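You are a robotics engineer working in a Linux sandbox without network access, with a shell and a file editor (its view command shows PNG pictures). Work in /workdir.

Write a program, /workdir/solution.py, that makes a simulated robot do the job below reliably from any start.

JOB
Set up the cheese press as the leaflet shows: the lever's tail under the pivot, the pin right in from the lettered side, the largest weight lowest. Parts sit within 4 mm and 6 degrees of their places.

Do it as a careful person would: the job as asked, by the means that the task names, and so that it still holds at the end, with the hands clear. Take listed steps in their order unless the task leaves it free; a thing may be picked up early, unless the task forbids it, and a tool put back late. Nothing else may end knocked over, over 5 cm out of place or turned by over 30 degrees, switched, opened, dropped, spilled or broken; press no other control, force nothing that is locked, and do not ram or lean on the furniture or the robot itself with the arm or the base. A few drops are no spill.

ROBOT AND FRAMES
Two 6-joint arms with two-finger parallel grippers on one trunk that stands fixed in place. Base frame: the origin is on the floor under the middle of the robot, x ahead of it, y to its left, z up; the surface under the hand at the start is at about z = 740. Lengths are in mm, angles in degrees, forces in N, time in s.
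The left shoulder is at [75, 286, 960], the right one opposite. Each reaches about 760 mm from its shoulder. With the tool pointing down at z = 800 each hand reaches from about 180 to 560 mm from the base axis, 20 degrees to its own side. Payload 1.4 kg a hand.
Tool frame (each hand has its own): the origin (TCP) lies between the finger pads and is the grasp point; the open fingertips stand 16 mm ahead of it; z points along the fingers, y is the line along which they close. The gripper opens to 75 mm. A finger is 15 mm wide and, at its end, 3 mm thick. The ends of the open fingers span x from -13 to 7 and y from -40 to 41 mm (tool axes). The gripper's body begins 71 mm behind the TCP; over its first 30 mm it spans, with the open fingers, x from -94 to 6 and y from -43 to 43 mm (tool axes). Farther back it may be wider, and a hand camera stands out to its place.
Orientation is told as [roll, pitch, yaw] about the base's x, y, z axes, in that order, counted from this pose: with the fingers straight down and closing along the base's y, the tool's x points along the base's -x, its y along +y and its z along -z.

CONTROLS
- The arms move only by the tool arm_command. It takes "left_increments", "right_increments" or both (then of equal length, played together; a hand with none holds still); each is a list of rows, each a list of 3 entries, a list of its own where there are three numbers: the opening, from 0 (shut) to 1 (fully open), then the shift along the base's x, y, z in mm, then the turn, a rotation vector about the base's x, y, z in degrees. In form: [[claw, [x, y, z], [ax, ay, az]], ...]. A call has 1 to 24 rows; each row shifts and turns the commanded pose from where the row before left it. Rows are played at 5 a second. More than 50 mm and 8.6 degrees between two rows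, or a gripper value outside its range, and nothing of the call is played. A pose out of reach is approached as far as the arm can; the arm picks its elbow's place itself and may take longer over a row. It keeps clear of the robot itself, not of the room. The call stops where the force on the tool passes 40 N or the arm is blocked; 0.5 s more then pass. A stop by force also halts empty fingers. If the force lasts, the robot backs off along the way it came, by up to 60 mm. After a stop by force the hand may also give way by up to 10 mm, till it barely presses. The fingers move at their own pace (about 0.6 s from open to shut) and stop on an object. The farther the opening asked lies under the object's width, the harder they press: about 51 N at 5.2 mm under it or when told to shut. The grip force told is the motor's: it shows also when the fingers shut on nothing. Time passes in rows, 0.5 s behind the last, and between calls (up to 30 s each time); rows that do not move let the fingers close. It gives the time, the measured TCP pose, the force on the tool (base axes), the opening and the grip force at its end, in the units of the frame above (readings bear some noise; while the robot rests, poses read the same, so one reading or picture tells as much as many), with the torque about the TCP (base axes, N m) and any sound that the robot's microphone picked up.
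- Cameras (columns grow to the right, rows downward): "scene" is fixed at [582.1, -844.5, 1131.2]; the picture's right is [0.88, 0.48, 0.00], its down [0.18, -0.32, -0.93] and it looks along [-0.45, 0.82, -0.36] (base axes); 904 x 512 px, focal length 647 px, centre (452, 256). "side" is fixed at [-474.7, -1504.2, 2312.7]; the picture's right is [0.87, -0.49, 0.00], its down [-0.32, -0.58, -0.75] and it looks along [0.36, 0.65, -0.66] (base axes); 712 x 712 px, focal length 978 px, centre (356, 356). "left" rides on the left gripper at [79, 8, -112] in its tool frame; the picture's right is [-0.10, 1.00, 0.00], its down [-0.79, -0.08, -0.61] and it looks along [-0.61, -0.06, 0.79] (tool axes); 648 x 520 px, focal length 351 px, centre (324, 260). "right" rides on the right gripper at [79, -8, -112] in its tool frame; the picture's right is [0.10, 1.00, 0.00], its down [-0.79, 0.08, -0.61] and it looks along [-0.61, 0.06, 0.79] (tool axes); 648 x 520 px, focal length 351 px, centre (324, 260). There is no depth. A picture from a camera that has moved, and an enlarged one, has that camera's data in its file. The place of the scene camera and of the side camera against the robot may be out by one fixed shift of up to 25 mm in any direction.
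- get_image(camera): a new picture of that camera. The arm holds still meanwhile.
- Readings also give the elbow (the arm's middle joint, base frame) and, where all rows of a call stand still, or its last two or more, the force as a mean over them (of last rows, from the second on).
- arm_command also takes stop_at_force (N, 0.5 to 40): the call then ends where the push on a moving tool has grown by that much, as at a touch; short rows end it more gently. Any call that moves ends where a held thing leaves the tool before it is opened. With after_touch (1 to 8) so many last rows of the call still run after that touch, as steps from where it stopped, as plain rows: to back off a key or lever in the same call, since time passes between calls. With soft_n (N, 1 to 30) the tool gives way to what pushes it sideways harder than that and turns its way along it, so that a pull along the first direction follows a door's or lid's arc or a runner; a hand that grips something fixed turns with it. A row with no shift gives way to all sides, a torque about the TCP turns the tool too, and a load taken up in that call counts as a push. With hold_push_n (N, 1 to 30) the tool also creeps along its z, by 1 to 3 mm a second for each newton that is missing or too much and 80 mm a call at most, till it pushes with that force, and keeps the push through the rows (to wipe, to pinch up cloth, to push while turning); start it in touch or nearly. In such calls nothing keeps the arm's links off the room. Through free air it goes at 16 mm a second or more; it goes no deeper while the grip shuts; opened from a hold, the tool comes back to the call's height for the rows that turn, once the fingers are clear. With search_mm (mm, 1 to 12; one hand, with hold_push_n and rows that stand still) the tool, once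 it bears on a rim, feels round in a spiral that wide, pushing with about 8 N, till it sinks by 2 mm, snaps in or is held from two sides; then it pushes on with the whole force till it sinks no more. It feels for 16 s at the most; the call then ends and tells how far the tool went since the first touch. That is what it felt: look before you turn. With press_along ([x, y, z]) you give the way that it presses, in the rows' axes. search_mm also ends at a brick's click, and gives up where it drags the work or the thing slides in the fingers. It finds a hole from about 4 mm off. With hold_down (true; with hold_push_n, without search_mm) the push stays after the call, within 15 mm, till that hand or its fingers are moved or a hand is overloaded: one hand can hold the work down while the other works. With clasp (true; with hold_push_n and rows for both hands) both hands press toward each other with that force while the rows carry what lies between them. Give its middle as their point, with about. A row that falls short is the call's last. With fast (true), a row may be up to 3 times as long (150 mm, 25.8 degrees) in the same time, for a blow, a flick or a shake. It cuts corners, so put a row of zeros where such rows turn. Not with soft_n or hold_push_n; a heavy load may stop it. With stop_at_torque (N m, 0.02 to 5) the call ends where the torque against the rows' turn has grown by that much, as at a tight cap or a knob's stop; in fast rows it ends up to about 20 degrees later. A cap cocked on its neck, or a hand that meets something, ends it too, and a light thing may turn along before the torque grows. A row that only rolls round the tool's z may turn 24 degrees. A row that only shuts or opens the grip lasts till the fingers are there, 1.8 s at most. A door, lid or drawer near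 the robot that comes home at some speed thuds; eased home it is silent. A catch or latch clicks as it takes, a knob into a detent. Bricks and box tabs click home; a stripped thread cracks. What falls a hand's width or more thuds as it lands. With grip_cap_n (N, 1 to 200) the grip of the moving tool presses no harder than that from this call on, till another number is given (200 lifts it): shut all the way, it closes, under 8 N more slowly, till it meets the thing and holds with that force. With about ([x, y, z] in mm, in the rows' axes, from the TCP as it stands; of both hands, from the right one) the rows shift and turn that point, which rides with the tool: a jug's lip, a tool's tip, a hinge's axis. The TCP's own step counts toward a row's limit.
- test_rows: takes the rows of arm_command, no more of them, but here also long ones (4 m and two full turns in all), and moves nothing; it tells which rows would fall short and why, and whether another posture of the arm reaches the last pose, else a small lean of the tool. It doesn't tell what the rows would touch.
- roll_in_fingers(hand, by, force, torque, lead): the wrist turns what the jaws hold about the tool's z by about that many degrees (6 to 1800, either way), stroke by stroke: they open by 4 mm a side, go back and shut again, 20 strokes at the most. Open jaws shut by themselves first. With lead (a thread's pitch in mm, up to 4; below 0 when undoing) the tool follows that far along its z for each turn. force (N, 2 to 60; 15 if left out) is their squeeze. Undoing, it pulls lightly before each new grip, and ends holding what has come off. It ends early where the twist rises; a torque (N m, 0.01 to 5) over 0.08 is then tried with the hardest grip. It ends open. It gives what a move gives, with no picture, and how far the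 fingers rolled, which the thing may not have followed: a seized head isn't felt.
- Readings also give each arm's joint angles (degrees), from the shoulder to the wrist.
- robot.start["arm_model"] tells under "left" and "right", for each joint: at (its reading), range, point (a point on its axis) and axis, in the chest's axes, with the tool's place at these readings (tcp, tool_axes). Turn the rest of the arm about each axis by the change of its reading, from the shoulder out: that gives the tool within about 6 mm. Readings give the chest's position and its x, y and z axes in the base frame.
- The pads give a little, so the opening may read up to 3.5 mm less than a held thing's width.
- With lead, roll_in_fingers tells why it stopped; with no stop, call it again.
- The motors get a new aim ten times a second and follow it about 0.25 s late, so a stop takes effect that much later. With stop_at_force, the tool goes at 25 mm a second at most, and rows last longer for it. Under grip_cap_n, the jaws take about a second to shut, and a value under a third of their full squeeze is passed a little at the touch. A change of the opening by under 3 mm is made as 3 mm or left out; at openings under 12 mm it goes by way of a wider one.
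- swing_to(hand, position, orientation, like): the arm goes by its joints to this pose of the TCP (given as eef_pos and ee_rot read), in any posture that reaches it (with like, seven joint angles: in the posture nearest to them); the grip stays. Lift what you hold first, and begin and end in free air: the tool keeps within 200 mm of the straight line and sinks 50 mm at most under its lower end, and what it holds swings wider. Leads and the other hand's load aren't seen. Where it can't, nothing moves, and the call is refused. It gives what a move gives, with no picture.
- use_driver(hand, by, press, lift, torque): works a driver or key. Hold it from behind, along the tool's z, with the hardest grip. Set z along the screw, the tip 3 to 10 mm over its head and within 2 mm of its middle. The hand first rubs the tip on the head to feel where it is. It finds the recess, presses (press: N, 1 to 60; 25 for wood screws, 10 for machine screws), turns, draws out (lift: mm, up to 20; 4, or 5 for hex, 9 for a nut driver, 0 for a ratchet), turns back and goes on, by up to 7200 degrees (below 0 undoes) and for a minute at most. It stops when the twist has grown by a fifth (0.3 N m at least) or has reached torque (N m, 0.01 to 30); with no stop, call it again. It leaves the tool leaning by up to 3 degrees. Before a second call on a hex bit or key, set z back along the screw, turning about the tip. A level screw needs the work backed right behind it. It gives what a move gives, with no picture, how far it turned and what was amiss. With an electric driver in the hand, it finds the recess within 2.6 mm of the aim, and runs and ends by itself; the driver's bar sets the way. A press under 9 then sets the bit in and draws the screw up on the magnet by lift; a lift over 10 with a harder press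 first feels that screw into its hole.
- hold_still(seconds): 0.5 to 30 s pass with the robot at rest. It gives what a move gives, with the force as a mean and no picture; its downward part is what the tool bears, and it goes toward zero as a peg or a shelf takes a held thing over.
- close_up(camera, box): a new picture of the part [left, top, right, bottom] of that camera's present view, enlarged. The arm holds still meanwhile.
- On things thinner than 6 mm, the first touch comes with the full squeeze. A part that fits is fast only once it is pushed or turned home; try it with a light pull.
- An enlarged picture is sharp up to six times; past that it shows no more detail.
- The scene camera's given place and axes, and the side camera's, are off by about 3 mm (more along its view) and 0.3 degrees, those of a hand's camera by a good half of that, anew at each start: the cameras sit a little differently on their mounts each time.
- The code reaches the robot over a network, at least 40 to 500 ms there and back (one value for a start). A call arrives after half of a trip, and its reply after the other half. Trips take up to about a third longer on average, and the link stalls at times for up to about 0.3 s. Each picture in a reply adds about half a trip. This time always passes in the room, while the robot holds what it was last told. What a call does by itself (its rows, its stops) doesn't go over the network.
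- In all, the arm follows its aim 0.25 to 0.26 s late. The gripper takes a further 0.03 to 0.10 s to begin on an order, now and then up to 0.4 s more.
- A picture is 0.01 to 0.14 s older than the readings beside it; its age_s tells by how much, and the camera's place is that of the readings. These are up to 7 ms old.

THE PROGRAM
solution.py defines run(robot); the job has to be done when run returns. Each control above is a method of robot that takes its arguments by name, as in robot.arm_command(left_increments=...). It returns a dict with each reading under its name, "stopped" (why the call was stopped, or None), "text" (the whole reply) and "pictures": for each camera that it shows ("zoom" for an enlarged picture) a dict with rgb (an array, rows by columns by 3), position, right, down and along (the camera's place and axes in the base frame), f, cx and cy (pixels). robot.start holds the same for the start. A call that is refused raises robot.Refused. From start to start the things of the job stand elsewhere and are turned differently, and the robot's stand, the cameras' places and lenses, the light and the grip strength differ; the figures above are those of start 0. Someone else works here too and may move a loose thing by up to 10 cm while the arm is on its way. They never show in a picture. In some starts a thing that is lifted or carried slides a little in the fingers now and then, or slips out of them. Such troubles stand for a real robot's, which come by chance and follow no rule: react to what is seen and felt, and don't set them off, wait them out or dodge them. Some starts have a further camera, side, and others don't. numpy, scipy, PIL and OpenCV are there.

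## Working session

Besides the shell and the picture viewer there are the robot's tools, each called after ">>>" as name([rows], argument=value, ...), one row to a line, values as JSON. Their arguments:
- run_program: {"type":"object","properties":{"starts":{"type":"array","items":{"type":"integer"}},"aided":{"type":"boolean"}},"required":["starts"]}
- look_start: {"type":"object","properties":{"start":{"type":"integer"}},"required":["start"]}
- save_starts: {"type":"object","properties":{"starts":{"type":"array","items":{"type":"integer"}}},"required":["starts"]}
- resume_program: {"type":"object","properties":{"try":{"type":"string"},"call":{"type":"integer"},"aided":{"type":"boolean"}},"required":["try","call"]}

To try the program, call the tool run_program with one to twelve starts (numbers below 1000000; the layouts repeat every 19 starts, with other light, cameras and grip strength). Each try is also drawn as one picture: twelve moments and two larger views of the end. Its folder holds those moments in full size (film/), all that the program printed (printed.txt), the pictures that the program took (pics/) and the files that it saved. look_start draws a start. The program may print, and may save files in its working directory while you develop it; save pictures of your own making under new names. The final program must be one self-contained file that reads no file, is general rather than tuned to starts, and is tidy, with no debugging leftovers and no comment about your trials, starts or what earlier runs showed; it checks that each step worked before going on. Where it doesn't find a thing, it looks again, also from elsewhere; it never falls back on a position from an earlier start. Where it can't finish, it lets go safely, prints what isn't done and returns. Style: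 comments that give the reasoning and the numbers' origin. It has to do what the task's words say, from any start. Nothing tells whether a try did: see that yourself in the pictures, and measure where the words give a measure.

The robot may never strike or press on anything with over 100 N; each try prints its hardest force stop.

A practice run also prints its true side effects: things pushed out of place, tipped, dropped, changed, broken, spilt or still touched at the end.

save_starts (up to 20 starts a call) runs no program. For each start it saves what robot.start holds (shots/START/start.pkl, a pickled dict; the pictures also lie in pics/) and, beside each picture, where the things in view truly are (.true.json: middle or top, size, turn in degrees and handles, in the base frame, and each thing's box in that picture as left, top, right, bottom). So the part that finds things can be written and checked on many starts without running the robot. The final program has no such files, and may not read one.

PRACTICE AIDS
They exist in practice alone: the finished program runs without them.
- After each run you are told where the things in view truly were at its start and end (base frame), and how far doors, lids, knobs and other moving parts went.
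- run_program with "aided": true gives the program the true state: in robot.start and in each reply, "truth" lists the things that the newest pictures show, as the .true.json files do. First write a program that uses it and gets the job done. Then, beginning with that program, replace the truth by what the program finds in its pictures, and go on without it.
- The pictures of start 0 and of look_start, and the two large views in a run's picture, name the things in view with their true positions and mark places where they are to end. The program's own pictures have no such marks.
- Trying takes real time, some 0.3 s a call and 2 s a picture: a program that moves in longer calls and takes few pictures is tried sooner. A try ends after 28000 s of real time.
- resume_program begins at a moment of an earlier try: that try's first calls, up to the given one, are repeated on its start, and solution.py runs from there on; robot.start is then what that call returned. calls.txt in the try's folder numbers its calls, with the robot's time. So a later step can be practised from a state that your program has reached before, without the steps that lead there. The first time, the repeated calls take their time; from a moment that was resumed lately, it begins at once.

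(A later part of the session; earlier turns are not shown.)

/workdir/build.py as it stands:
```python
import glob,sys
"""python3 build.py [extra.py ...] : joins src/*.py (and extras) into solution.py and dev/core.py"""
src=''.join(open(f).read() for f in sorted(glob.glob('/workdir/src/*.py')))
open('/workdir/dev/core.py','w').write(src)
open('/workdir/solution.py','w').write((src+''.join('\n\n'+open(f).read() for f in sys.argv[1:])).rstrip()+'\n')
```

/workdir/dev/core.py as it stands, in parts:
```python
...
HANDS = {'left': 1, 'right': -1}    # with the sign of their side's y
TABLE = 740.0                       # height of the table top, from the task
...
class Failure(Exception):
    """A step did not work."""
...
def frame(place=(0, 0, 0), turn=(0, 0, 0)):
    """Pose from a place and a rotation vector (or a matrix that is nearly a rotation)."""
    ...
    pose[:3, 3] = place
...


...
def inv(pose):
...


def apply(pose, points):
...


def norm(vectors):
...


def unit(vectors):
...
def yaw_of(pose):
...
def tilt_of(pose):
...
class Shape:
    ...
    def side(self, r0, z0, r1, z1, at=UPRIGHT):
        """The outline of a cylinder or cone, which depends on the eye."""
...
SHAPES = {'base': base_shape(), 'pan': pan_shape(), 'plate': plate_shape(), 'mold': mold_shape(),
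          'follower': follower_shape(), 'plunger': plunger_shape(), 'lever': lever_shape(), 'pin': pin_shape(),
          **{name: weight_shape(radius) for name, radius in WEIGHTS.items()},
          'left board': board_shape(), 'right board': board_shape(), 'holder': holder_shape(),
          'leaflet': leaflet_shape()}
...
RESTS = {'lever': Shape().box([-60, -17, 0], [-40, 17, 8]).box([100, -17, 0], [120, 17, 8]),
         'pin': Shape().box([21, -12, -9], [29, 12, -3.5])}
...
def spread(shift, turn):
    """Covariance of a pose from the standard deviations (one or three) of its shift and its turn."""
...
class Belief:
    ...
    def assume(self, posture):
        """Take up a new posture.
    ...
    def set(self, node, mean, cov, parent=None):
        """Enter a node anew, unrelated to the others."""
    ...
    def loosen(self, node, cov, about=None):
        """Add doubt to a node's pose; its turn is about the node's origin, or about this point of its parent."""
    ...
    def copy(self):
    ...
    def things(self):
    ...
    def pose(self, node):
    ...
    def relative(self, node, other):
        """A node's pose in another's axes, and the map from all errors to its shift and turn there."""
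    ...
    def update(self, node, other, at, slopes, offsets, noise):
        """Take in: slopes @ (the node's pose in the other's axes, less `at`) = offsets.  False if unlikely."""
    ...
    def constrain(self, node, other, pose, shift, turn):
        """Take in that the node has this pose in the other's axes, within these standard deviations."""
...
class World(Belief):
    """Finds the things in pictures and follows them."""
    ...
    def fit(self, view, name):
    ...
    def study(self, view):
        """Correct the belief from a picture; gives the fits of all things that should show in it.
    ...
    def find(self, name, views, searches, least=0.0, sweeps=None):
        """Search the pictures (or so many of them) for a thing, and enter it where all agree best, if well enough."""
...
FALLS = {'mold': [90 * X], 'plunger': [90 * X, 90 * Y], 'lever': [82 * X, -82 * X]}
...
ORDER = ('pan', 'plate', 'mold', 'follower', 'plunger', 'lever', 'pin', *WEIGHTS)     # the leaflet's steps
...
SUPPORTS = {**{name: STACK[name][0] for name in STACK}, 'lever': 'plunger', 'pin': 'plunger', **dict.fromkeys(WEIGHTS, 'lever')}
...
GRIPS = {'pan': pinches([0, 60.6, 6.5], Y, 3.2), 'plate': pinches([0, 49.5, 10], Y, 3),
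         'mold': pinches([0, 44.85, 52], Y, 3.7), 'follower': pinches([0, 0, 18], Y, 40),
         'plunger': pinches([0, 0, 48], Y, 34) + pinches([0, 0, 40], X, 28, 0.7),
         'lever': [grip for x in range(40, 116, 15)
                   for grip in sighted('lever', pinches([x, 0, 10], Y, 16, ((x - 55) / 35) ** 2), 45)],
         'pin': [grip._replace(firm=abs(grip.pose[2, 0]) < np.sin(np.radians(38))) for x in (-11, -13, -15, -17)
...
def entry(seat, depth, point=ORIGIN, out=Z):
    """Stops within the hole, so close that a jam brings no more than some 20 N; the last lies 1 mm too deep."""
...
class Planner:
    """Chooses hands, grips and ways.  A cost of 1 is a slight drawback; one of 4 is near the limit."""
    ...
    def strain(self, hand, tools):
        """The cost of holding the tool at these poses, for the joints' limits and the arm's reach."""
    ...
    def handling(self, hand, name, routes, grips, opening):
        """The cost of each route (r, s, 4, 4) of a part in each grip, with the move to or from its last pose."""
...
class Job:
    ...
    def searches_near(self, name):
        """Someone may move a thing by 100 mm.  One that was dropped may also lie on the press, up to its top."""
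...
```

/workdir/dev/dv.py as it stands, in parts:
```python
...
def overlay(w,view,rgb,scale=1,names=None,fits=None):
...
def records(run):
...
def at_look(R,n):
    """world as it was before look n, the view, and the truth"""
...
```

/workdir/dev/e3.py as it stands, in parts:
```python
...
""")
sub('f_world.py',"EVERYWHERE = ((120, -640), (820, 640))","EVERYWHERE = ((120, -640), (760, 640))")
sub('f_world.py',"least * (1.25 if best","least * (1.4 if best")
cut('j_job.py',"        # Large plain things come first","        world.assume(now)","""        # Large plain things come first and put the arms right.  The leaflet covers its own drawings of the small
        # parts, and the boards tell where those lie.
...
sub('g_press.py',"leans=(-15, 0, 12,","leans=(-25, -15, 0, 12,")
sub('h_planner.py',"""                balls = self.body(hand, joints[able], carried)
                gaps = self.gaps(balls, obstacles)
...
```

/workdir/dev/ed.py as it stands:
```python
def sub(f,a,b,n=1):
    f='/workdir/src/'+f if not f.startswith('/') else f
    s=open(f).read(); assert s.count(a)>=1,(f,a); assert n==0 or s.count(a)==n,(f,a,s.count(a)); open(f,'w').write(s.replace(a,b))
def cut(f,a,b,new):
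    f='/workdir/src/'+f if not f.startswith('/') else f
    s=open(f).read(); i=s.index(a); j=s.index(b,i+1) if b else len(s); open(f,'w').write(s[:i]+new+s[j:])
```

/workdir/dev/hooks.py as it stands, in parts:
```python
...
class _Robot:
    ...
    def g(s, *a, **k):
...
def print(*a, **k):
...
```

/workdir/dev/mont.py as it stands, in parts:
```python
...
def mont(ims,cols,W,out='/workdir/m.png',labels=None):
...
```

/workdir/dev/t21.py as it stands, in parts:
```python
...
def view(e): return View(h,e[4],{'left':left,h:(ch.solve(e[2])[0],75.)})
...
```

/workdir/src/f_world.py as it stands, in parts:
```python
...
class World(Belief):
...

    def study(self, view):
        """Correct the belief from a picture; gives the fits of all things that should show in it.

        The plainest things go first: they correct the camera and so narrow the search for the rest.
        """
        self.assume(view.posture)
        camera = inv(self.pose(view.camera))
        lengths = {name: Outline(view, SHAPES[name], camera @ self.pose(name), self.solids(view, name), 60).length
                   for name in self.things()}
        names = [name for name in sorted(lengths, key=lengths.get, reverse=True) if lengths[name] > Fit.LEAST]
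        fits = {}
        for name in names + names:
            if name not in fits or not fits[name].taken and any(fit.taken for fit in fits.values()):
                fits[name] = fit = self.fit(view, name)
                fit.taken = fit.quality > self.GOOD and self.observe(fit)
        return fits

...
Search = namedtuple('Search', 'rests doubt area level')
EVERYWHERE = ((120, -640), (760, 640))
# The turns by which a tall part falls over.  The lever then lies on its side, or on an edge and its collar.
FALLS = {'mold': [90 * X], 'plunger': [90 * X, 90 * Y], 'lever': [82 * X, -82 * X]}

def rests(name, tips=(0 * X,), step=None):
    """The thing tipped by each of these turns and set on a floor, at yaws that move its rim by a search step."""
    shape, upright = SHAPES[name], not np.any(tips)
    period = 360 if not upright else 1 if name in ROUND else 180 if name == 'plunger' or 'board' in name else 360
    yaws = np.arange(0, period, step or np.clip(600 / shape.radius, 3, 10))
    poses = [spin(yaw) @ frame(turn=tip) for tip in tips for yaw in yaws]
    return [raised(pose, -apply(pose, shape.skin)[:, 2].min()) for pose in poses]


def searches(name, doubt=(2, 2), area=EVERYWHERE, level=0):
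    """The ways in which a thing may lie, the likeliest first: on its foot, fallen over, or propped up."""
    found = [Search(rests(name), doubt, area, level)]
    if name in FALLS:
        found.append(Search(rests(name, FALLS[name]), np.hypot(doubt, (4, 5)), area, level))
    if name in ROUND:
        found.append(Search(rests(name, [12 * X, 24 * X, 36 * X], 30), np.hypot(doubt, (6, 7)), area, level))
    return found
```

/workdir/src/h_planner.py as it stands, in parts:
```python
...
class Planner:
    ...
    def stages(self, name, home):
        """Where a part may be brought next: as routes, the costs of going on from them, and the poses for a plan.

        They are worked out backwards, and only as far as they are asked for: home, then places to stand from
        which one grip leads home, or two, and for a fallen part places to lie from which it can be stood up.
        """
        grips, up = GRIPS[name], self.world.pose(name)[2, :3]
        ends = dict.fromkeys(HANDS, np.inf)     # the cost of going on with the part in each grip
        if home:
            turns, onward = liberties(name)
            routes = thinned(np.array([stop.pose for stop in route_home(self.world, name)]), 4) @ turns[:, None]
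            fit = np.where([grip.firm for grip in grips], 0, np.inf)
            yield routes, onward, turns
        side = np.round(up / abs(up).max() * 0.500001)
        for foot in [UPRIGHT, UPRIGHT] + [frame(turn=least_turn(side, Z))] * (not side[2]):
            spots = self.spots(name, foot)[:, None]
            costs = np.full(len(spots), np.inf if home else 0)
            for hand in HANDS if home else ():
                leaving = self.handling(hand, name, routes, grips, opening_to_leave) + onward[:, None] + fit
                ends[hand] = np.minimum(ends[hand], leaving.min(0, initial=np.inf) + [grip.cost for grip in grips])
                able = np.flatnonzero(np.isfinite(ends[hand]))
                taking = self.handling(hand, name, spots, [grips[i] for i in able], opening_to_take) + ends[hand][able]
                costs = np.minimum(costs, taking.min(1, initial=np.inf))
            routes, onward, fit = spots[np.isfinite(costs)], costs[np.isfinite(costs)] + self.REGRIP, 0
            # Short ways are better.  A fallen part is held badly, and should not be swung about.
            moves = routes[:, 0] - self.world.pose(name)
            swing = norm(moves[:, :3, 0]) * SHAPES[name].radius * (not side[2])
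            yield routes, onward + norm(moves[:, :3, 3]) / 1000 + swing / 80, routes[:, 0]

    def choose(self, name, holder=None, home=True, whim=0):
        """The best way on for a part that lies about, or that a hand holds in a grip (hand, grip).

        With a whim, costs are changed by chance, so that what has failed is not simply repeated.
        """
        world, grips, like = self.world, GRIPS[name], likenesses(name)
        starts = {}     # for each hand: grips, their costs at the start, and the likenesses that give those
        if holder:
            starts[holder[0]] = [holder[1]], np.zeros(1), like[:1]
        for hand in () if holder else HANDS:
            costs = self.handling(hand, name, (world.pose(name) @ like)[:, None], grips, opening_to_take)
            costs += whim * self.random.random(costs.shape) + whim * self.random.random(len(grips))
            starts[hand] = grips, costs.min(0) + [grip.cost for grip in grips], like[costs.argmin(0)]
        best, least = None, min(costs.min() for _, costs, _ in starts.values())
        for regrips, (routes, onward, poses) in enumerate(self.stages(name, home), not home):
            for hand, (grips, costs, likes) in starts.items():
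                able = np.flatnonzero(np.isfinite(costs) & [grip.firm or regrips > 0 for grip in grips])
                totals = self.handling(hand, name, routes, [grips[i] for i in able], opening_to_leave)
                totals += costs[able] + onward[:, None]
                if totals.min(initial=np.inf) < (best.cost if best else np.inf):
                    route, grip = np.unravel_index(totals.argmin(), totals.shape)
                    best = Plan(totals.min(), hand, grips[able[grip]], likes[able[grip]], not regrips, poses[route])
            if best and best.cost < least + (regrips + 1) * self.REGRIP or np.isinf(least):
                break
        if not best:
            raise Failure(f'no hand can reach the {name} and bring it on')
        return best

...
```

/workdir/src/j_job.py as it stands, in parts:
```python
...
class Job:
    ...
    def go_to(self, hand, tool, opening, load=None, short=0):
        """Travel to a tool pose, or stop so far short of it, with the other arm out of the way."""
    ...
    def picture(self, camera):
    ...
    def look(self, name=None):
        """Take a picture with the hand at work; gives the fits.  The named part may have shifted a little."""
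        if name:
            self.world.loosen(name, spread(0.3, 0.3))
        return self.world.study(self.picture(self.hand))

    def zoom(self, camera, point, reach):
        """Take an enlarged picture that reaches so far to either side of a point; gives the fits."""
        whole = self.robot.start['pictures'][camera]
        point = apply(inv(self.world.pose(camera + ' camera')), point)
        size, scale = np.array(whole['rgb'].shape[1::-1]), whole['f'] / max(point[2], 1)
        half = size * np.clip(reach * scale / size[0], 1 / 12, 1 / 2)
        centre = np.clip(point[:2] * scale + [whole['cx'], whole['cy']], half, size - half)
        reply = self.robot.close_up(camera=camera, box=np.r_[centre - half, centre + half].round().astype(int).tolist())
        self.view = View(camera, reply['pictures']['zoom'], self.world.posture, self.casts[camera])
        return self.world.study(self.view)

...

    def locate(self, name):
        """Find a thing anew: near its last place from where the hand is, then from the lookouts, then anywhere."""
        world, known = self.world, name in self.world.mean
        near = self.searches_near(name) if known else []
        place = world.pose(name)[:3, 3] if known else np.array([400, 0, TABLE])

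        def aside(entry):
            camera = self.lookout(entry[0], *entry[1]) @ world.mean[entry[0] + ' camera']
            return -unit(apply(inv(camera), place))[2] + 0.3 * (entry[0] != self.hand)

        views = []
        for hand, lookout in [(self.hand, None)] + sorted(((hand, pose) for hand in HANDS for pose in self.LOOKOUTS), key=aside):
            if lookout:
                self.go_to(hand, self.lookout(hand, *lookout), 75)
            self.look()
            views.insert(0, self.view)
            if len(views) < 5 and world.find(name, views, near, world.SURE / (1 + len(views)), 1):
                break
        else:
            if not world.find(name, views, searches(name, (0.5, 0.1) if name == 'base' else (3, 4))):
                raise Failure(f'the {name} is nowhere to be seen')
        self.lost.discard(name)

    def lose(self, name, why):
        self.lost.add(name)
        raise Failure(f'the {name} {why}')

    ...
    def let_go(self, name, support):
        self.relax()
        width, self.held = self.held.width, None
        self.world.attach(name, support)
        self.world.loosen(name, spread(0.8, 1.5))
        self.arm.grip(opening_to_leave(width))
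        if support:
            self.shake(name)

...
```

```bash
cd /workdir; cp -r src src_bak12; cd dev; python3 sm.py 027; python3 lg.py 027_start211 303 400 all | cut -c1-210 | grep -v "zoom#" | head -70
```

```text
027_start211 v
  c314 lever vfTv
  c336 lever vffTv
  c370 lever vfT4
  c408 lever fffTTb4fffT4fffT5fT H[-0. -0.1 137. ]
  c515 pin fffT6 H[-0.6 -17.2 150. ]
  c571 large fffT6 H[171. -1.2 161. ]
  c621 mediu fffT5 H[170. -1.2 174. ]
  c665 small fffTTT H[171. -1.2 188. ] 
   2266 1666.0 c698 END
c303 RESUMED 026_start211 303 mismatch 2.7 right ['pan', 'plate', 'mold', 'follower', 'plunger']
c303 == take lever
c303 PLAN lever left cost 22.7 down [548.2 253.2 764.9] pad [45 -2.8 12] lean -0
c307 look#136 l leftB:0.90 base:0.42! lever:0.87 leafl:0.95
c309 look#137 l leftB:0.88 base:0.39! lever:0.88 leafl:0.96
c311 look#138 l leftB:0.87 lever:0.88 base:0.42! leafl:0.97
c312 grip 0 -> 23.3
c314 look#139 l leftB:0.89 base:0.45! lever:0.89 leafl:0.96
c314 == bring lever
c314 PLAN lever left cost 22.6 down [548.2 253.1 764.9] pad [45.6 -2.6 12.1] lean -0
c316 look#140 l leftB:0.95 base:0.54 lever:0.88 leafl:0.93
c319 look#142 l leftB:0.95 base:0.52 lever:0.90 leafl:0.97
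c320 f miss [-1.1 1.7 1.9 1.2 0.3 0.6] ex -1.1 lead [1.1 -2.4 -1.7] true [-216.4 50.3 -5] e [-37.4 -0.5 36.6] F [-5.8, -0.4, -0.4]
c322 look#144 l leftB:0.95 base:0.55 lever:0.90 leafl:0.96
c323 T miss [-0.2 1.1 0.1 0.4 -0.1 0.1] ex -0.9 lead [-0 0.4 -1.1] true [-214.4 51.3 -12] e [-37.6 -0.6 37] F [-4.1, 1.0, 1.5]
c324 grip 36 -> 36.4
c324 LEFT lever true [-216.6 50.3 -9] e [-35.4 0.3 34]
c326 look#146 l leftB:0.95 base:0.55 lever:0.79 leafl:0.93
c327 glanced true [-216.6 50.3 -9] e [-38.2 -0.2 31.9]
c327 wide lever 0.0 False
c327 == take lever
c327 PLAN lever left cost 21.1 down [548.2 253.2 764.9] pad [45 -2.8 12] lean -0
c329 look#148 l leftB:0.94 base:0.55 lever:0.78 leafl:0.93
c331 look#149 l leftB:0.95 base:0.52 lever:0.83 leafl:0.96
c333 look#150 l leftB:0.95 base:0.47! lever:0.79 leafl:0.97
c334 grip 0 -> 23.5
c336 look#151 l leftB:0.94 base:0.50 lever:0.89 leafl:0.94
c336 == bring lever
c336 PLAN lever left cost 21.0 down [548.3 253.2 764.9] pad [44.2 -1 11.8] lean 0
c338 look#152 l leftB:0.95 base:0.55 lever:0.88 leafl:0.96
c341 look#154 l leftB:0.96 base:0.53 lever:0.89 leafl:0.96
c342 f miss [1.8 4.8 0.8 1.2 -0.1 -0.2] ex 1.8 lead [-2.1 -0.8 -4.8] true [-215.3 53.3 -3] e [-37.5 -0.5 37.8] F [-0.1, -0.3, 0.4]
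c344 look#156 l leftB:0.95 base:0.50 lever:0.89 leafl:0.96
c345 f miss [1.2 0.8 -0 0.3 0.1 -0.1] ex -2.2 lead [-2.8 -0.5 -5.7] true [-214.3 52.3 -6] e [-37.6 -0.1 36.8] F [-0.8, -0.4, 1.1]
c347 look#158 l leftB:0.95 base:0.51 lever:0.90 leafl:0.96
c348 T miss [-0.8 1 0.4 0.2 0.1 0.1] ex -1.0 lead [1.1 -0.4 -1] true [-214.4 50.3 -12] e [-38 -0 37] F [2.2, -0.6, 3.2]
c349 grip 36 -> 36.4
c349 LEFT lever true [-215.6 50.3 -9] e [-36.9 -0.1 34]
c351 look#160 l leftB:0.95 base:0.53 lever:0.76 leafl:0.92
c352 glanced true [-215.6 50.3 -9] e [-38.3 -2.5 33.2]
c352 wide lever 0.0 False
c352 == take lever
c352 PLAN lever right cost 14.9 down [545.3 -77.6 762] pad [170 0 49.5] lean -42
c359 look#162 r lever:0.45! leftB:0.84
c359 wide lever 6.0 True
c362 look#163 r leftB:0.61 lever:0.80
c364 look#164 r leftB:0.61 lever:0.87
c366 look#165 r leftB:0.62 lever:0.85
c368 grip 0 -> 6.8
c370 look#166 r lever:0.63 leftB:0.82
c370 == bring lever
c370 PLAN lever right cost 10.0 down [545.3 -77.6 762] pad [173.2 -3.8 47.3] lean -40
c375 look#167 r pan:0.84 base:0.68 plate:0.70 lever:0.25! rightB:0.87 mold:0.89
c375 wide lever 3.0 True
c378 look#169 r base:0.61 pan:0.87 lever:0.74 plate:0.75 rightB:0.86
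c379 f miss [-2.1 -1 4.4 -0.5 0.6 0.3] ex -1.7 lead [1.6 1.2 4.4] true [79.5 36 24] e [0.7 0.2 -1.1] F [1.3, 3.5, -3.7]
c381 look#171 r base:0.62 pan:0.85 lever:0.74 plate:0.74 rightB:0.85
c382 T miss [0.3 0.1 -2.5 -0 0.3 0.2] ex 0.5 lead [-0.6 -0.5 1.9] true [78.6 38.1 25] e [-0.1 0.1 -1.2] F [-2.4, -2.2, 1.1]
c384 look#173 r base:0.62 pan:0.88 lever:0.76 plate:0.73 rightB:0.86
c385 T miss [1.2 1 -2.7 1.9 -0.3 0.1] ex 0.7 lead [-1.3 -1.8 -0.8] true [78.6 38.1 24] e [-1.3 0.7 0.1] F [-0.7, 0.3, 0.8]
c387 look#175 r base:0.63 pan:0.87 lever:0.76 plate:0.72 rightB:0.85
c388 T miss [2.2 0.8 -3.3 0.6 -0.7 -0.5] ex 1.3 lead [-2.9 -2.9 -4.2] true [78.6 39.1 23] e [-1.4 0.7 1.7] F [-0.4, 0.8, 4.2]
c390 look#177 r base:0.63 pan:0.84 lever:0.78 plate:0.73 rightB:0.86
c391 T miss [2.3 0.6 -3.7 0.1 -0.8 -0.5] ex 1.7 lead [-4.5 -3.9 -7.6] true [78.6 39.1 24] e [-1.3 0.9 1.1] F [-1.9, -2.2, 3.7]
c393 grip 14 -> 13.8
c393 LEFT lever true [75.7 40.2 22] e [-0.2 1.3 3.3]
c395 look#179 r pan:0.90 base:0.75 plate:0.70 lever:0.83 rightB:0.88 mold:0.88
c396 glanced true [75.7 40.2 22] e [0.3 1.2 0.8]
c396 == take lever
c396 PLAN lever right cost 1.8 home pad [85 0 19.8] lean 37
```

```bash
cd /workdir/dev; OMP_NUM_THREADS=1 timeout 500 python3 - <<'EOF'
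from t82 import *
R=records('027_start211'); S={r[1]:r for r in R if r[0]=='state'}
np.set_printoptions(precision=2)
for n in (148,162):
    w=World(R[0][1]); vars(w).update(copy.deepcopy(S[n][2])); p=Planner(w); p.fixtures+=[(s,R[0][1]['_rests'][n]) for n,s in RESTS.items()]
    P=w.pose('lever'); print(P[:3].round(2), apply(P,[170,0,50]))
    G=[g for g in GRIPS['lever'] if g.width==8]
    for h in HANDS: print(h,p.handling(h,'lever',P[None,None],G,opening_to_take)[0], p.strain(h,np.array([P@g.pose for g in G]))[0])
print([round(np.degrees(np.arctan2(-g.pose[2,0],-g.pose[2,2]))) for g in G])
EOF
```

```text
[[ -1.     0.04  -0.02 547.38]
 [  0.02   0.02  -1.   255.93]
 [ -0.04  -1.    -0.02 762.99]] [376.53 209.64 754.73]
left [inf inf inf inf inf inf inf inf inf inf inf inf] [inf inf inf inf inf inf  0. inf inf inf  0.  0.]
right [inf inf inf inf inf inf inf inf inf inf inf inf] [inf  0.  0.  0. inf inf inf inf inf inf inf inf]
[[ -1.    -0.05  -0.02 545.  ]
 [  0.02   0.02  -1.   254.95]
 [  0.05  -1.    -0.02 764.24]] [374.19 208.41 771.82]
left [ inf  inf  inf  inf  inf  inf 1.47  inf  inf  inf 0.73 3.25] [inf inf inf inf inf inf  0. inf inf inf  0.  0.]
right [ inf 0.52 0.   0.    inf  inf  inf  inf  inf  inf  inf  inf] [ inf 0.08 0.   0.    inf  inf  inf  inf  inf  inf  inf  inf]
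[55, -55, -48, -42, 62, 70, 55, -55, -48, -42, 62, 70]
```

```bash
cd /workdir/dev; cat > /tmp/e4.py <<'EOF'
from ed import *
cut('h_planner.py','            # Short ways are better.','    def choose(self','''            # Short ways are better, but none is of no use.  A fallen part is held badly, and should not be swung about.
            moves = routes[:, 0] - self.world.pose(name)
            way = norm(moves[:, :2, 3]) + 12 * SHAPES[name].radius * norm(moves[:, :3, 0]) * (not side[2])
            yield routes, onward + way / 1000 + 3 * (way < 25), routes[:, 0]

''')
sub('j_job.py','''        self.world.loosen(name, spread(0.8, 1.5))
''','''        fallen = name in FALLS and tilt_of(self.world.pose(name)) > 45      # then it has no flat foot, and settles
        self.world.loosen(name, spread(4, 6) if fallen else spread(0.8, 1.5))
''')
EOF
PYTHONPATH=. python3 /tmp/e4.py; cd ..; python3 build.py dev/hooks.py; cd dev; grep -n "DROPPED lever" -A40 ../runs/024_start31/log.txt | cut -c1-170 | head -44
```

```text
250: 938 525.8 c260 DROPPED lever at 24 gap 0.0 None
251- 938 525.8 c260 FAIL in back_off dev drop
252- 938 525.8 c260 FAIL in back_off dev drop
253- 938 525.8 c260 PRINT lever: dev drop
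254- 941 529.9 c261 == locate lever
255- 943 529.9 c262 look#125 l leftB:0.95 lever:0.87 leafl:0.66 base:0.56
256- 945 529.9 c262 find lever False  [443.  414.1 739. ]
257- 953 538.6 c265 look#126 l leftB:0.84 lever:0.31! base:0.62 leafl:0.02! pan:0.81 plate:0.69
258- 955 538.6 c265 find lever False  [443.  414.1 739. ]
259- 966 547.5 c268 look#127 l base:0.66 leftB:0.90 pan:0.83 lever:0.27! leafl:0.19! plate:0.67 rightB:0.85 mold:0.74 plung:0.68 holde:0.82 follo:0.55
260- 967 547.5 c268 find lever False  [443.  414.1 739. ]
261- 980 557.4 c271 look#128 l base:0.70 leftB:0.95 leafl:0.47! plung:0.54 plate:0.64 pan:0.86 mold:0.75 follo:0.00! rightB:0.00!
262- 980 557.4 c271 find lever False  [443.  414.1 739. ]
263- 997 573.4 c276 look#129 r base:0.72 rightB:0.93 leafl:0.58 pan:0.73 plate:0.62 leftB:0.75 mold:0.63
264-1002 577.4 c278 look#130 r rightB:0.90 large:0.80 mediu:0.79 pin:0.73 base:0.72 small:0.77 holde:0.73 leafl:0.20! pan:0.73
265-1007 581.5 c280 look#131 r rightB:0.83 pin:0.72 large:0.72 base:0.63 small:0.69 mediu:0.71
266-1023 596.5 c285 look#132 l base:0.75 plung:0.67 mold:0.76 pan:0.90 plate:0.77 rightB:0.90 leafl:0.72 follo:0.64
267-1036 608.2 c289 look#133 r rightB:0.86 base:0.71 pan:0.68 pin:0.58 leafl:0.72 large:0.81 mold:0.68 plate:0.73 mediu:0.74 holde:0.71 follo:0.51 small:0.73 plung:0.70
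268-1047 608.2 c289 find lever False  [443.  414.1 739. ]
269-1047 608.2 c289 FAIL in locate the lever is nowhere to be seen
270-1047 608.2 c289 PRINT lever: the lever is nowhere to be seen
271-1060 623.2 c290 == locate lever
272-1062 623.2 c291 look#134 r rightB:0.85 base:0.72 pan:0.70 plung:0.65 leafl:0.65 plate:0.68 pin:0.68 mold:0.77 large:0.82 follo:0.54 mediu:0.77 holde:0.72 small:0.75
273-1062 623.2 c291 find lever False  [443.  414.1 739. ]
274-1072 632.3 c294 look#135 r base:0.73 rightB:0.94! leafl:0.56 pan:0.73 plate:0.61 leftB:0.78 mold:0.65
275-1072 632.3 c294 find lever False  [443.  414.1 739. ]
276-1078 636.5 c296 look#136 r rightB:0.91 large:0.79 base:0.74 mediu:0.75 pin:0.74 small:0.76 holde:0.74 leafl:0.18! pan:0.73
277-1079 636.5 c296 find lever False  [443.  414.1 739. ]
278-1085 640.8 c298 look#137 r rightB:0.83 pin:0.74 large:0.73 base:0.62 small:0.71 mediu:0.72
279-1085 640.8 c298 find lever False  [443.  414.1 739. ]
280-1098 653.4 c302 look#138 l leftB:0.85 lever:0.19! base:0.66 leafl:0.03! pan:0.83 plate:0.67
281-1107 660.8 c305 look#139 l base:0.66 leftB:0.90 pan:0.82 lever:0.28! leafl:0.23! plate:0.64 rightB:0.86 mold:0.76 plung:0.64 holde:0.82 follo:0.49!
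282-1116 668.2 c308 look#140 r rightB:0.84 base:0.70 pan:0.68 pin:0.58 leafl:0.73 large:0.77 mold:0.67 plate:0.71 mediu:0.75 holde:0.70 small:0.73 follo:0.57 plung:0.67
283-1129 679.8 c312 look#141 l base:0.70 leftB:0.95 leafl:0.48! plung:0.59 plate:0.64 pan:0.87 mold:0.77 follo:0.00! rightB:0.00!
284-1135 683.6 c314 look#142 l base:0.76 plung:0.71 mold:0.77 pan:0.92 plate:0.75 rightB:0.90 leafl:0.76 follo:0.64 holde:0.76
285-1143 683.6 c314 find lever False  [443.  414.1 739. ]
286-1143 683.6 c314 FAIL in locate the lever is nowhere to be seen
287-1143 683.6 c314 PRINT lever: the lever is nowhere to be seen
288-1155 700.4 c316 == locate lever
289-1157 700.4 c317 look#143 l base:0.89 mold:0.78 plung:0.62 rightB:0.84 pan:0.90 plate:0.76 leafl:0.47! follo:0.63 large:0.81 pin:0.61 mediu:0.81
290-1157 700.4 c317 find lever False  [443.  414.1 739. ]
```

```bash
cd /workdir/dev; cat > t83.py <<'EOF'
"""t83.py RUN name n...: replay a locate from recorded looks, verbosely"""
from dv import *
np.set_printoptions(suppress=True,precision=1,linewidth=200)
run,N=sys.argv[1],sys.argv[2].replace('_',' '); R=records(run); views=[]; ims=[]
os_=World.support
def support(s,view,name,least,first=False):
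    s.assume(view.posture); fit=s.fit(view,name); m=os_(s,view,name,least,first); p=s.pose(name)
    if fit.quality>.5 or not first and fit.quality:
        o=fit.outline
        print('     ' if not first else '  ',view.n,p[:3,3],'yaw %.0f up'%yaw_of(p),p[:3,2],'q %.2f c %.2f sh %.2f len %.0f m %.2f'%(fit.quality,fit.colour,fit.share,fit.length,m),'across %.0f %.2f'%(o.across.sum()*o.spacing,fit.met@o.across/max(o.across.sum(),1e-9)) if first else '')
    return m
World.support=support
for n in map(int,sys.argv[3:]):
    w,v,T=at_look(R,n); v.n=n; j=Job.__new__(Job); j.world=w; j.done=[p for p in ORDER if w.parent.get(p)==SUPPORTS[p]]
    if not views: near=j.searches_near(N)
    w.study(v); views.insert(0,v); t=time.process_time(); r=w.find(N,views,near,w.SURE/(1+len(views)),1); print(n,r,w.pose(N)[:3,3],'%.0fs'%(time.process_time()-t))
    ims.append(overlay(w,v,v.rgb,1,[N]) if r else v.rgb)
mont(ims,2,648)
EOF
OMP_NUM_THREADS=1 python3 t83.py 024_start31 lever 125 126 127 128
```

```text
   125 [528.  447.3 750. ] yaw 179 up [-0. -0.  1.] q 0.59 c 0.53 sh 0.31 len 222 m 0.00 across 14 0.75
   125 [500.7 447.3 750. ] yaw 8 up [-0. -0.  1.] q 0.63 c 0.98 sh 0.46 len 302 m 0.00 across 22 0.86
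   125 [459.8 461.  750. ] yaw -5 up [-0. -0.  1.] q 0.62 c 0.72 sh 0.50 len 314 m 0.00 across 15 0.81
   125 [528.  433.7 761.5] yaw -177 up [-0.1  1.   0.1] q 0.54 c 0.97 sh 0.32 len 326 m 0.00 across 36 0.01
   125 [568.9 461.  761.5] yaw -177 up [ 0.1 -1.   0.1] q 0.76 c 1.00 sh 0.33 len 258 m 0.00 across 22 0.00
   125 [500.7 420.1 761.5] yaw -9 up [0.2 1.  0.1] q 0.53 c 0.98 sh 0.40 len 330 m 0.00 across 32 0.02
   125 [446.2 461.  761.5] yaw 4 up [ 0.1 -1.   0.1] q 0.72 c 1.00 sh 0.26 len 294 m 0.00 across 42 0.48
   125 [428.8 451.8 761.5] yaw 3 up [ 0.1 -1.   0.1] q 0.71 c 1.00 sh 0.23 len 227 m 0.00 across 39 0.67
   125 [545.6 444.1 761.5] yaw -176 up [-0.1  1.   0.1] q 0.58 c 0.97 sh 0.33 len 308 m 0.00 across 23 0.02
125 False [445.4 442.4 786.3] 2s
   126 [446.2 433.7 761.5] yaw -1 up [0.  1.  0.1] q 0.55 c 0.91 sh 0.99 len 587 m 0.00 across 241 0.30
   126 [544.7 455.1 761.5] yaw 179 up [-0.  -1.   0.1] q 0.53 c 0.77 sh 1.00 len 490 m 0.00 across 170 0.39
   126 [406.5 425.  761.5] yaw 7 up [-0.1  1.   0.1] q 0.50 c 0.93 sh 0.99 len 575 m 0.00 across 237 0.19
   126 [443.9 458.7 761.5] yaw -1 up [-0.  -1.   0.1] q 0.59 c 0.80 sh 1.00 len 564 m 0.00 across 205 0.31
126 False [445.4 442.6 786.1] 2s
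   127 [459.8 447.3 750. ] yaw -0 up [-0.  0.  1.] q 0.60 c 0.99 sh 0.78 len 238 m 0.00 across 65 0.36
   127 [432.5 433.7 750. ] yaw 179 up [0. 0. 1.] q 0.51 c 0.90 sh 0.62 len 220 m 0.00 across 30 0.33
   127 [446.2 447.3 761.5] yaw -0 up [-0.  -1.   0.1] q 0.73 c 0.97 sh 0.76 len 315 m 0.00 across 85 0.34
   127 [405.2 461.  761.5] yaw -0 up [-0.  -1.   0.1] q 0.65 c 1.00 sh 0.83 len 309 m 0.00 across 93 0.32
   127 [446.2 461.  761.5] yaw -177 up [ 0.1 -1.   0.1] q 0.62 c 1.00 sh 0.69 len 262 m 0.00 across 30 0.03
   127 [405.  451.8 761.5] yaw -5 up [-0.1 -1.   0.1] q 0.60 c 0.97 sh 0.83 len 309 m 0.00 across 69 0.13
127 False [445.4 442.6 786.1] 2s
128 False [445.4 442.5 786.1] 0s
```

View /workdir/m.png

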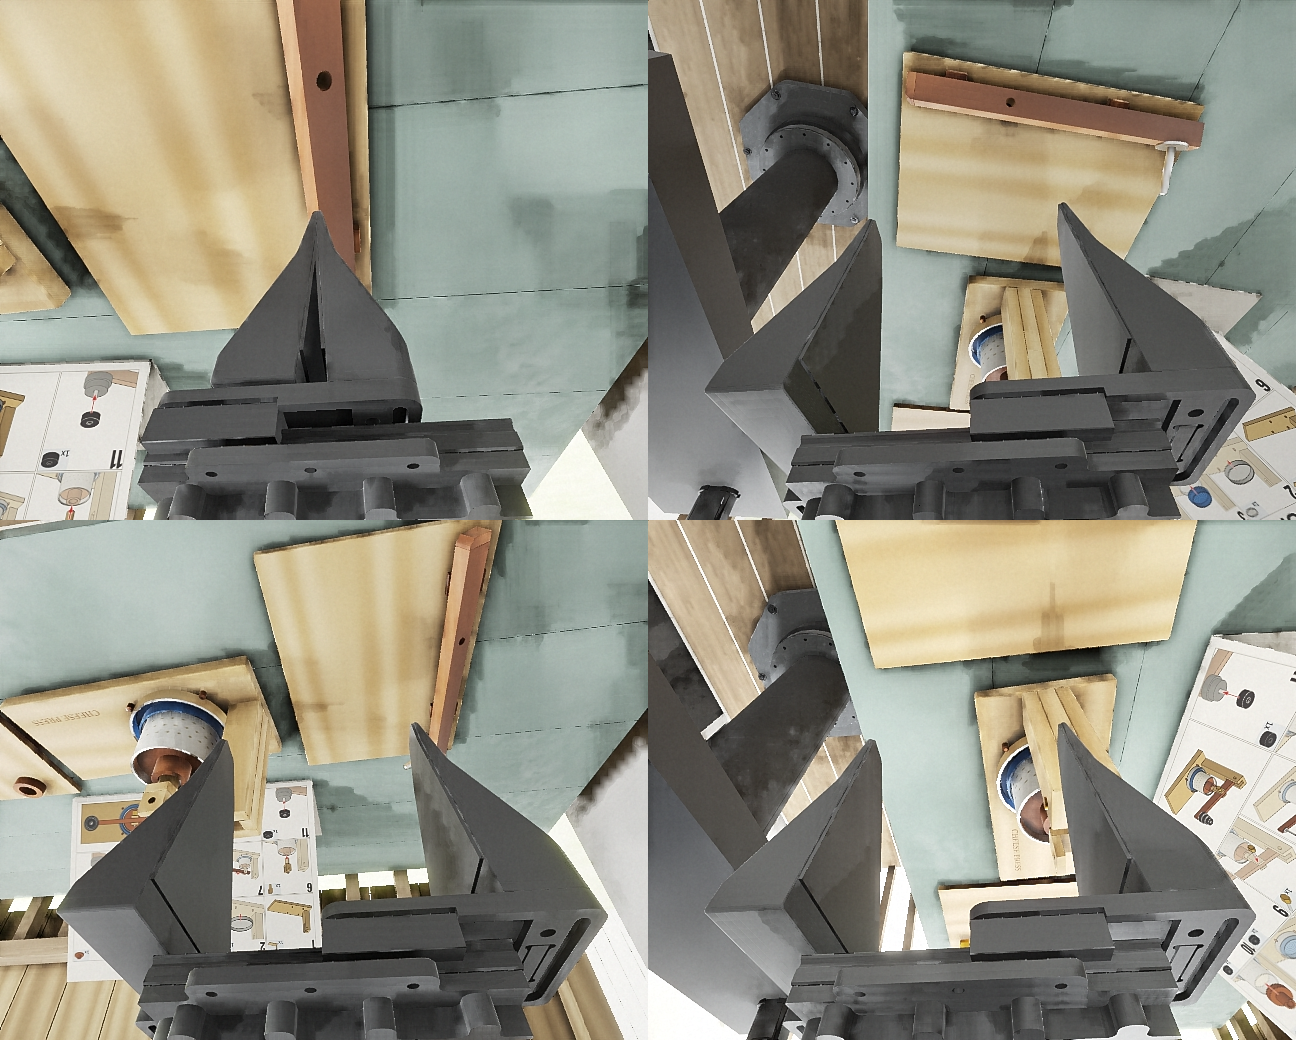

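```bash
cd /workdir/dev; cat > t84.py <<'EOF'
from dv import *
np.set_printoptions(suppress=True,precision=1,linewidth=200)
R=records('024_start31'); N='lever'; w,v,T=at_look(R,126); w.study(v); ims=[]
for tip,z,sd in ((82,761.5,(5,6.4)),(90,766,(5,6.4)),(90,766,(3,3)),(90,761,(5,4))):
  for dx,dy in((0,0),(5,5),(-7,3)):
    t=w.copy(); t.set(N,frame([446+dx,452+dy,z],tip*X),spread([100,100,sd[0]],[sd[1],sd[1],8])); t.constrain(N,v.camera,t.relative(N,v.camera)[0],[13.6,13.6,41],90)
    for rep in range(2):
        f=t.fit(v,N); P=t.pose(v.camera)@f.pose; o=f.outline
        print(tip,z,sd,rep,P[:3,3],'yaw %.0f tilt %.0f'%(yaw_of(P),tilt_of(P)),'q %.2f across %.2f'%(f.quality,f.met@o.across/o.across.sum()),end=' | ')
        t.mean[N]=P
    print()
  ims.append(overlay(t,v,v.rgb,2,[N],{N:f})[60:440,480:1160])
mont(ims,2,680)
EOF
OMP_NUM_THREADS=1 python3 t84.py
```

```text
82 761.5 (5, 6.4) 0 [440.1 452.5 767.2] yaw 2 tilt 73 q 0.50 across 0.40 | 82 761.5 (5, 6.4) 1 [440.4 448.7 764.8] yaw 1 tilt 59 q 0.75 across 0.62 | 
82 761.5 (5, 6.4) 0 [442.2 450.4 758.5] yaw 3 tilt 72 q 0.50 across 0.40 | 82 761.5 (5, 6.4) 1 [442.6 446.6 756.1] yaw 1 tilt 58 q 0.79 across 0.65 | 
82 761.5 (5, 6.4) 0 [442.2 451.2 759.9] yaw 2 tilt 76 q 0.57 across 0.38 | 82 761.5 (5, 6.4) 1 [442.4 451.2 759.7] yaw 2 tilt 76 q 0.58 across 0.34 | 
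90 766 (5, 6.4) 0 [440.1 455.5 772.8] yaw 2 tilt 90 q 0.48 across 0.36 | 90 766 (5, 6.4) 1 [442.1 453.6 765.6] yaw 3 tilt 86 q 0.46 across 0.26 | 
90 766 (5, 6.4) 0 [442.4 453.8 765.3] yaw 3 tilt 94 q 0.56 across 0.32 | 90 766 (5, 6.4) 1 [442.5 453.7 764.7] yaw 3 tilt 96 q 0.56 across 0.31 | 
90 766 (5, 6.4) 0 [442.2 454.1 766.7] yaw 3 tilt 97 q 0.56 across 0.32 | 90 766 (5, 6.4) 1 [442.4 454.  765.8] yaw 3 tilt 97 q 0.55 across 0.29 | 
90 766 (3, 3) 0 [442.3 453.9 766.1] yaw 3 tilt 93 q 0.55 across 0.34 | 90 766 (3, 3) 1 [442.  453.9 765.5] yaw 3 tilt 94 q 0.55 across 0.32 | 
90 766 (3, 3) 0 [442.3 453.9 765.9] yaw 3 tilt 90 q 0.50 across 0.37 | 90 766 (3, 3) 1 [442.2 453.8 765.3] yaw 3 tilt 93 q 0.55 across 0.34 | 
90 766 (3, 3) 0 [442.3 453.8 765.7] yaw 2 tilt 94 q 0.55 across 0.31 | 90 766 (3, 3) 1 [442.1 453.9 766.2] yaw 3 tilt 96 q 0.55 across 0.31 | 
90 761 (5, 4) 0 [442.3 453.6 764.6] yaw 3 tilt 93 q 0.55 across 0.34 | 90 761 (5, 4) 1 [442.2 453.8 766. ] yaw 2 tilt 97 q 0.55 across 0.29 | 
90 761 (5, 4) 0 [442.3 453.3 763.6] yaw 3 tilt 93 q 0.54 across 0.29 | 90 761 (5, 4) 1 [443.1 452.9 761.5] yaw 3 tilt 94 q 0.55 across 0.31 | 
90 761 (5, 4) 0 [442.2 453.4 763.8] yaw 2 tilt 95 q 0.55 across 0.28 | 90 761 (5, 4) 1 [442.  453.9 765.8] yaw 3 tilt 96 q 0.56 across 0.34 | 
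```

View /workdir/m.png

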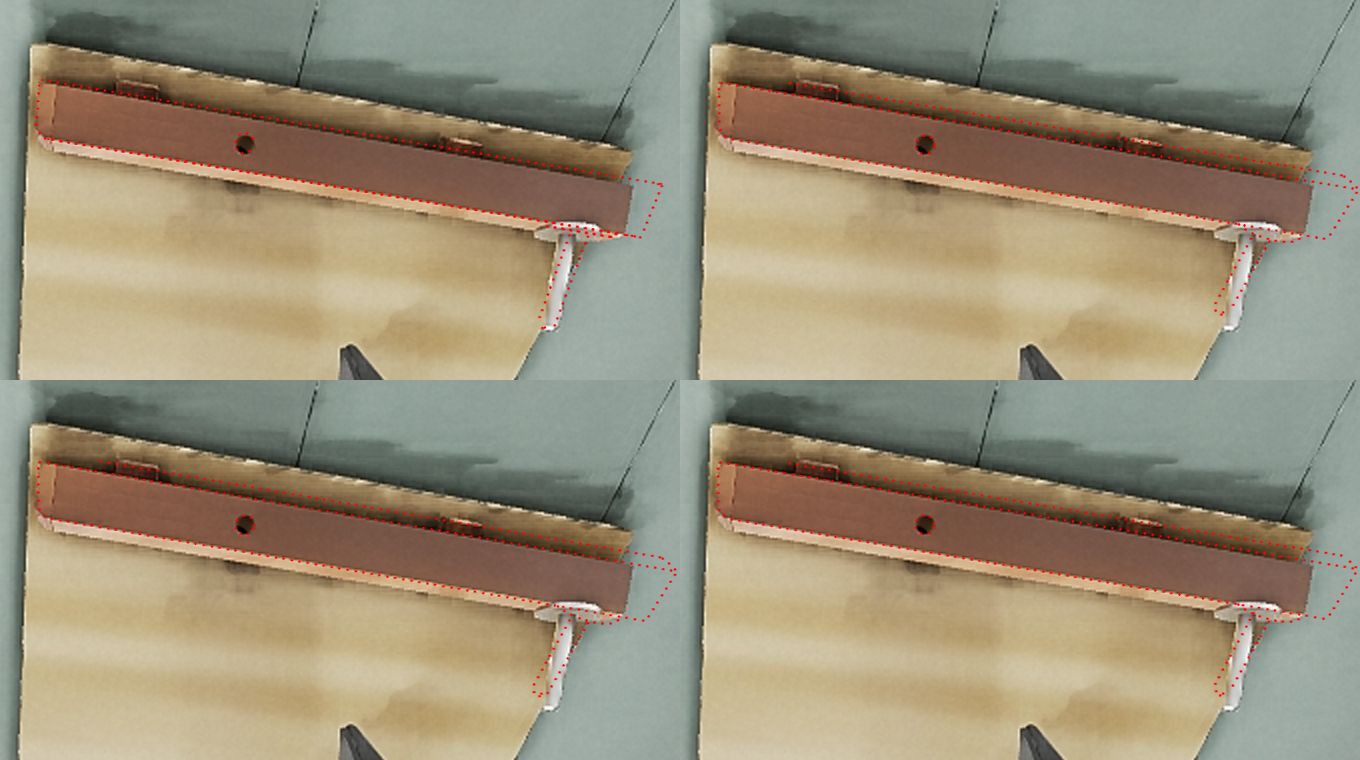

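```bash
cd /workdir/dev; cat > /tmp/e5.py <<'EOF'
from ed import *
cut('f_world.py','# The turns by which a tall part falls over.','def rests(','''# The axes about which a tall part falls over, and by how much: all the way, or until something props it up.
FALLS = {'mold': ([X], [90]), 'plunger': ([X, Y], [90, 72, 108]), 'lever': ([X, -X], [84, 60, 36])}


''')
sub('f_world.py','''        found.append(Search(rests(name, FALLS[name]), np.hypot(doubt, (4, 5)), area, level))
''','''        axes, angles = FALLS[name]
        found += [Search(rests(name, np.multiply(axes, angle)), np.hypot(doubt, (4, 6)), area, level) for angle in angles]
''')
sub('f_world.py','def study(self, view):','def study(self, view, lost=()):')
sub('f_world.py','''                   for name in self.things()}''','''                   for name in self.things() if name not in lost}''')
sub('j_job.py','self.world.study(self.picture(self.hand))','self.world.study(self.picture(self.hand), self.lost)')
sub('j_job.py','return self.world.study(self.view)','return self.world.study(self.view, self.lost)')
cut('j_job.py','    def locate(self','    def lose(self','''    def outlooks(self, name):
        """Pictures that may show a lost thing: from where the hand is, by the scene camera, then from the lookouts."""
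        world, known = self.world, name in self.world.mean
        place = world.pose(name)[:3, 3] if known else np.array([400, 0, TABLE])

        def aside(entry):
            camera = self.lookout(entry[0], *entry[1]) @ world.mean[entry[0] + ' camera']
            return -unit(apply(inv(camera), place))[2] + 0.3 * (entry[0] != self.hand)

        self.look()
        yield self.view
        self.zoom('scene', place, SHAPES[name].radius + 130 if known else 1000)
        yield self.view
        for hand, lookout in sorted(((hand, pose) for hand in HANDS for pose in self.LOOKOUTS), key=aside):
            with suppress(Failure):
                self.go_to(hand, self.lookout(hand, *lookout), 75)
                self.look()
                yield self.view

    def locate(self, name):
        """Find a thing anew: first near its last place, with ever less proof being asked for, then anywhere."""
        world, views = self.world, []
        near = self.searches_near(name) if name in world.mean else []
        for view in self.outlooks(name):
            views.insert(0, view)
            if len(views) < 6 and world.find(name, views, near, 1.5 * world.SURE / (2 + len(views)), 1):
                break
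        else:
            if not world.find(name, views, searches(name, (0.5, 0.1) if name == 'base' else (3, 4))):
                raise Failure(f'the {name} is nowhere to be seen')
        self.lost.discard(name)

''')
EOF
PYTHONPATH=. python3 /tmp/e5.py; cd ..; python3 build.py dev/hooks.py; cd dev; grep -n "locate" ../src/j_job.py; sed -i 's/w.study(v); views/w.study(v,[N]); views/; s/w.SURE\/(1+len(views))/1.5*w.SURE\/(2+len(views))/' t83.py; OMP_NUM_THREADS=1 python3 t83.py 024_start31 lever 125 126 | tail -22
```

```text
167:    def locate(self, name):
458:                        self.locate(thing)
   125 [428.8 451.9 762.4] yaw 3 up [ 0.1 -1.   0.1] q 0.70 c 1.00 sh 0.21 len 236 m 0.00 across 37 0.40
   125 [500.7 433.7 756.9] yaw -1 up [0.  0.9 0.5] q 0.56 c 0.93 sh 0.48 len 333 m 0.00 across 27 0.01
   125 [541.6 461.  756.9] yaw -173 up [ 0.1 -0.9  0.5] q 0.80 c 1.00 sh 0.31 len 264 m 0.00 across 18 0.01
   125 [555.2 433.7 756.9] yaw -5 up [0.1 0.9 0.5] q 0.61 c 0.95 sh 0.26 len 118 m 0.00 across 9 0.01
   125 [391.6 447.3 756.9] yaw 4 up [ 0.1 -0.9  0.5] q 0.82 c 0.93 sh 0.31 len 259 m 0.00 across 20 0.01
   125 [447.  428.  756.9] yaw 7 up [-0.1  0.9  0.5] q 0.57 c 0.91 sh 0.48 len 412 m 0.00 across 130 0.27
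   125 [490.8 433.4 756.9] yaw -176 up [-0.1  0.9  0.5] q 0.56 c 0.89 sh 0.44 len 333 m 0.00 across 35 0.04
   125 [500.7 433.7 754.7] yaw -5 up [0.1 0.6 0.8] q 0.53 c 0.83 sh 0.50 len 337 m 0.00 across 37 0.03
   125 [555.2 461.  754.7] yaw -173 up [ 0.1 -0.6  0.8] q 0.52 c 1.00 sh 0.33 len 267 m 0.00 across 18 0.02
   125 [558.8 447.  754.7] yaw -172 up [-0.1  0.6  0.8] q 0.52 c 0.72 sh 0.44 len 273 m 0.00 across 0 0.00
125 False [446.1 433.8 783. ] 5s
   126 [446.2 433.7 762.4] yaw -1 up [0.  1.  0.1] q 0.53 c 0.90 sh 1.00 len 601 m 0.00 across 240 0.29
   126 [514.3 461.  762.4] yaw 175 up [-0.1 -1.   0.1] q 0.53 c 0.77 sh 1.00 len 490 m 0.00 across 170 0.39
   126 [487.1 461.  762.4] yaw 8 up [ 0.1 -1.   0.1] q 0.53 c 0.77 sh 1.00 len 582 m 0.00 across 215 0.31
   126 [414.7 445.2 762.4] yaw -5 up [0.1 1.  0.1] q 0.53 c 0.91 sh 1.00 len 604 m 0.00 across 246 0.26
   126 [442.5 446.5 755.8] yaw 1 up [ 0.  -0.9  0.5] q 0.79 c 0.87 sh 1.00 len 565 m 0.29 across 225 0.65
      125 [442.5 446.8 756.7] yaw 1 up [ 0.  -0.9  0.5] q 0.91 c 1.00 sh 0.31 len 312 m 0.13 
   126 [514.3 447.3 756.9] yaw 179 up [-0.  -0.9  0.5] q 0.54 c 0.82 sh 1.00 len 582 m 0.00 across 227 0.37
   126 [442.7 446.5 755.9] yaw 1 up [ 0.  -0.9  0.5] q 0.79 c 0.87 sh 1.00 len 562 m 0.29 across 222 0.65
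      125 [442.7 446.8 756.8] yaw 1 up [ 0.  -0.9  0.5] q 0.91 c 1.00 sh 0.31 len 312 m 0.13 
   126 [416.1 427.8 756.9] yaw -1 up [0.  0.9 0.5] q 0.54 c 0.91 sh 0.99 len 578 m 0.00 across 236 0.26
126 True [442.7 446.8 756.8] 4s
```

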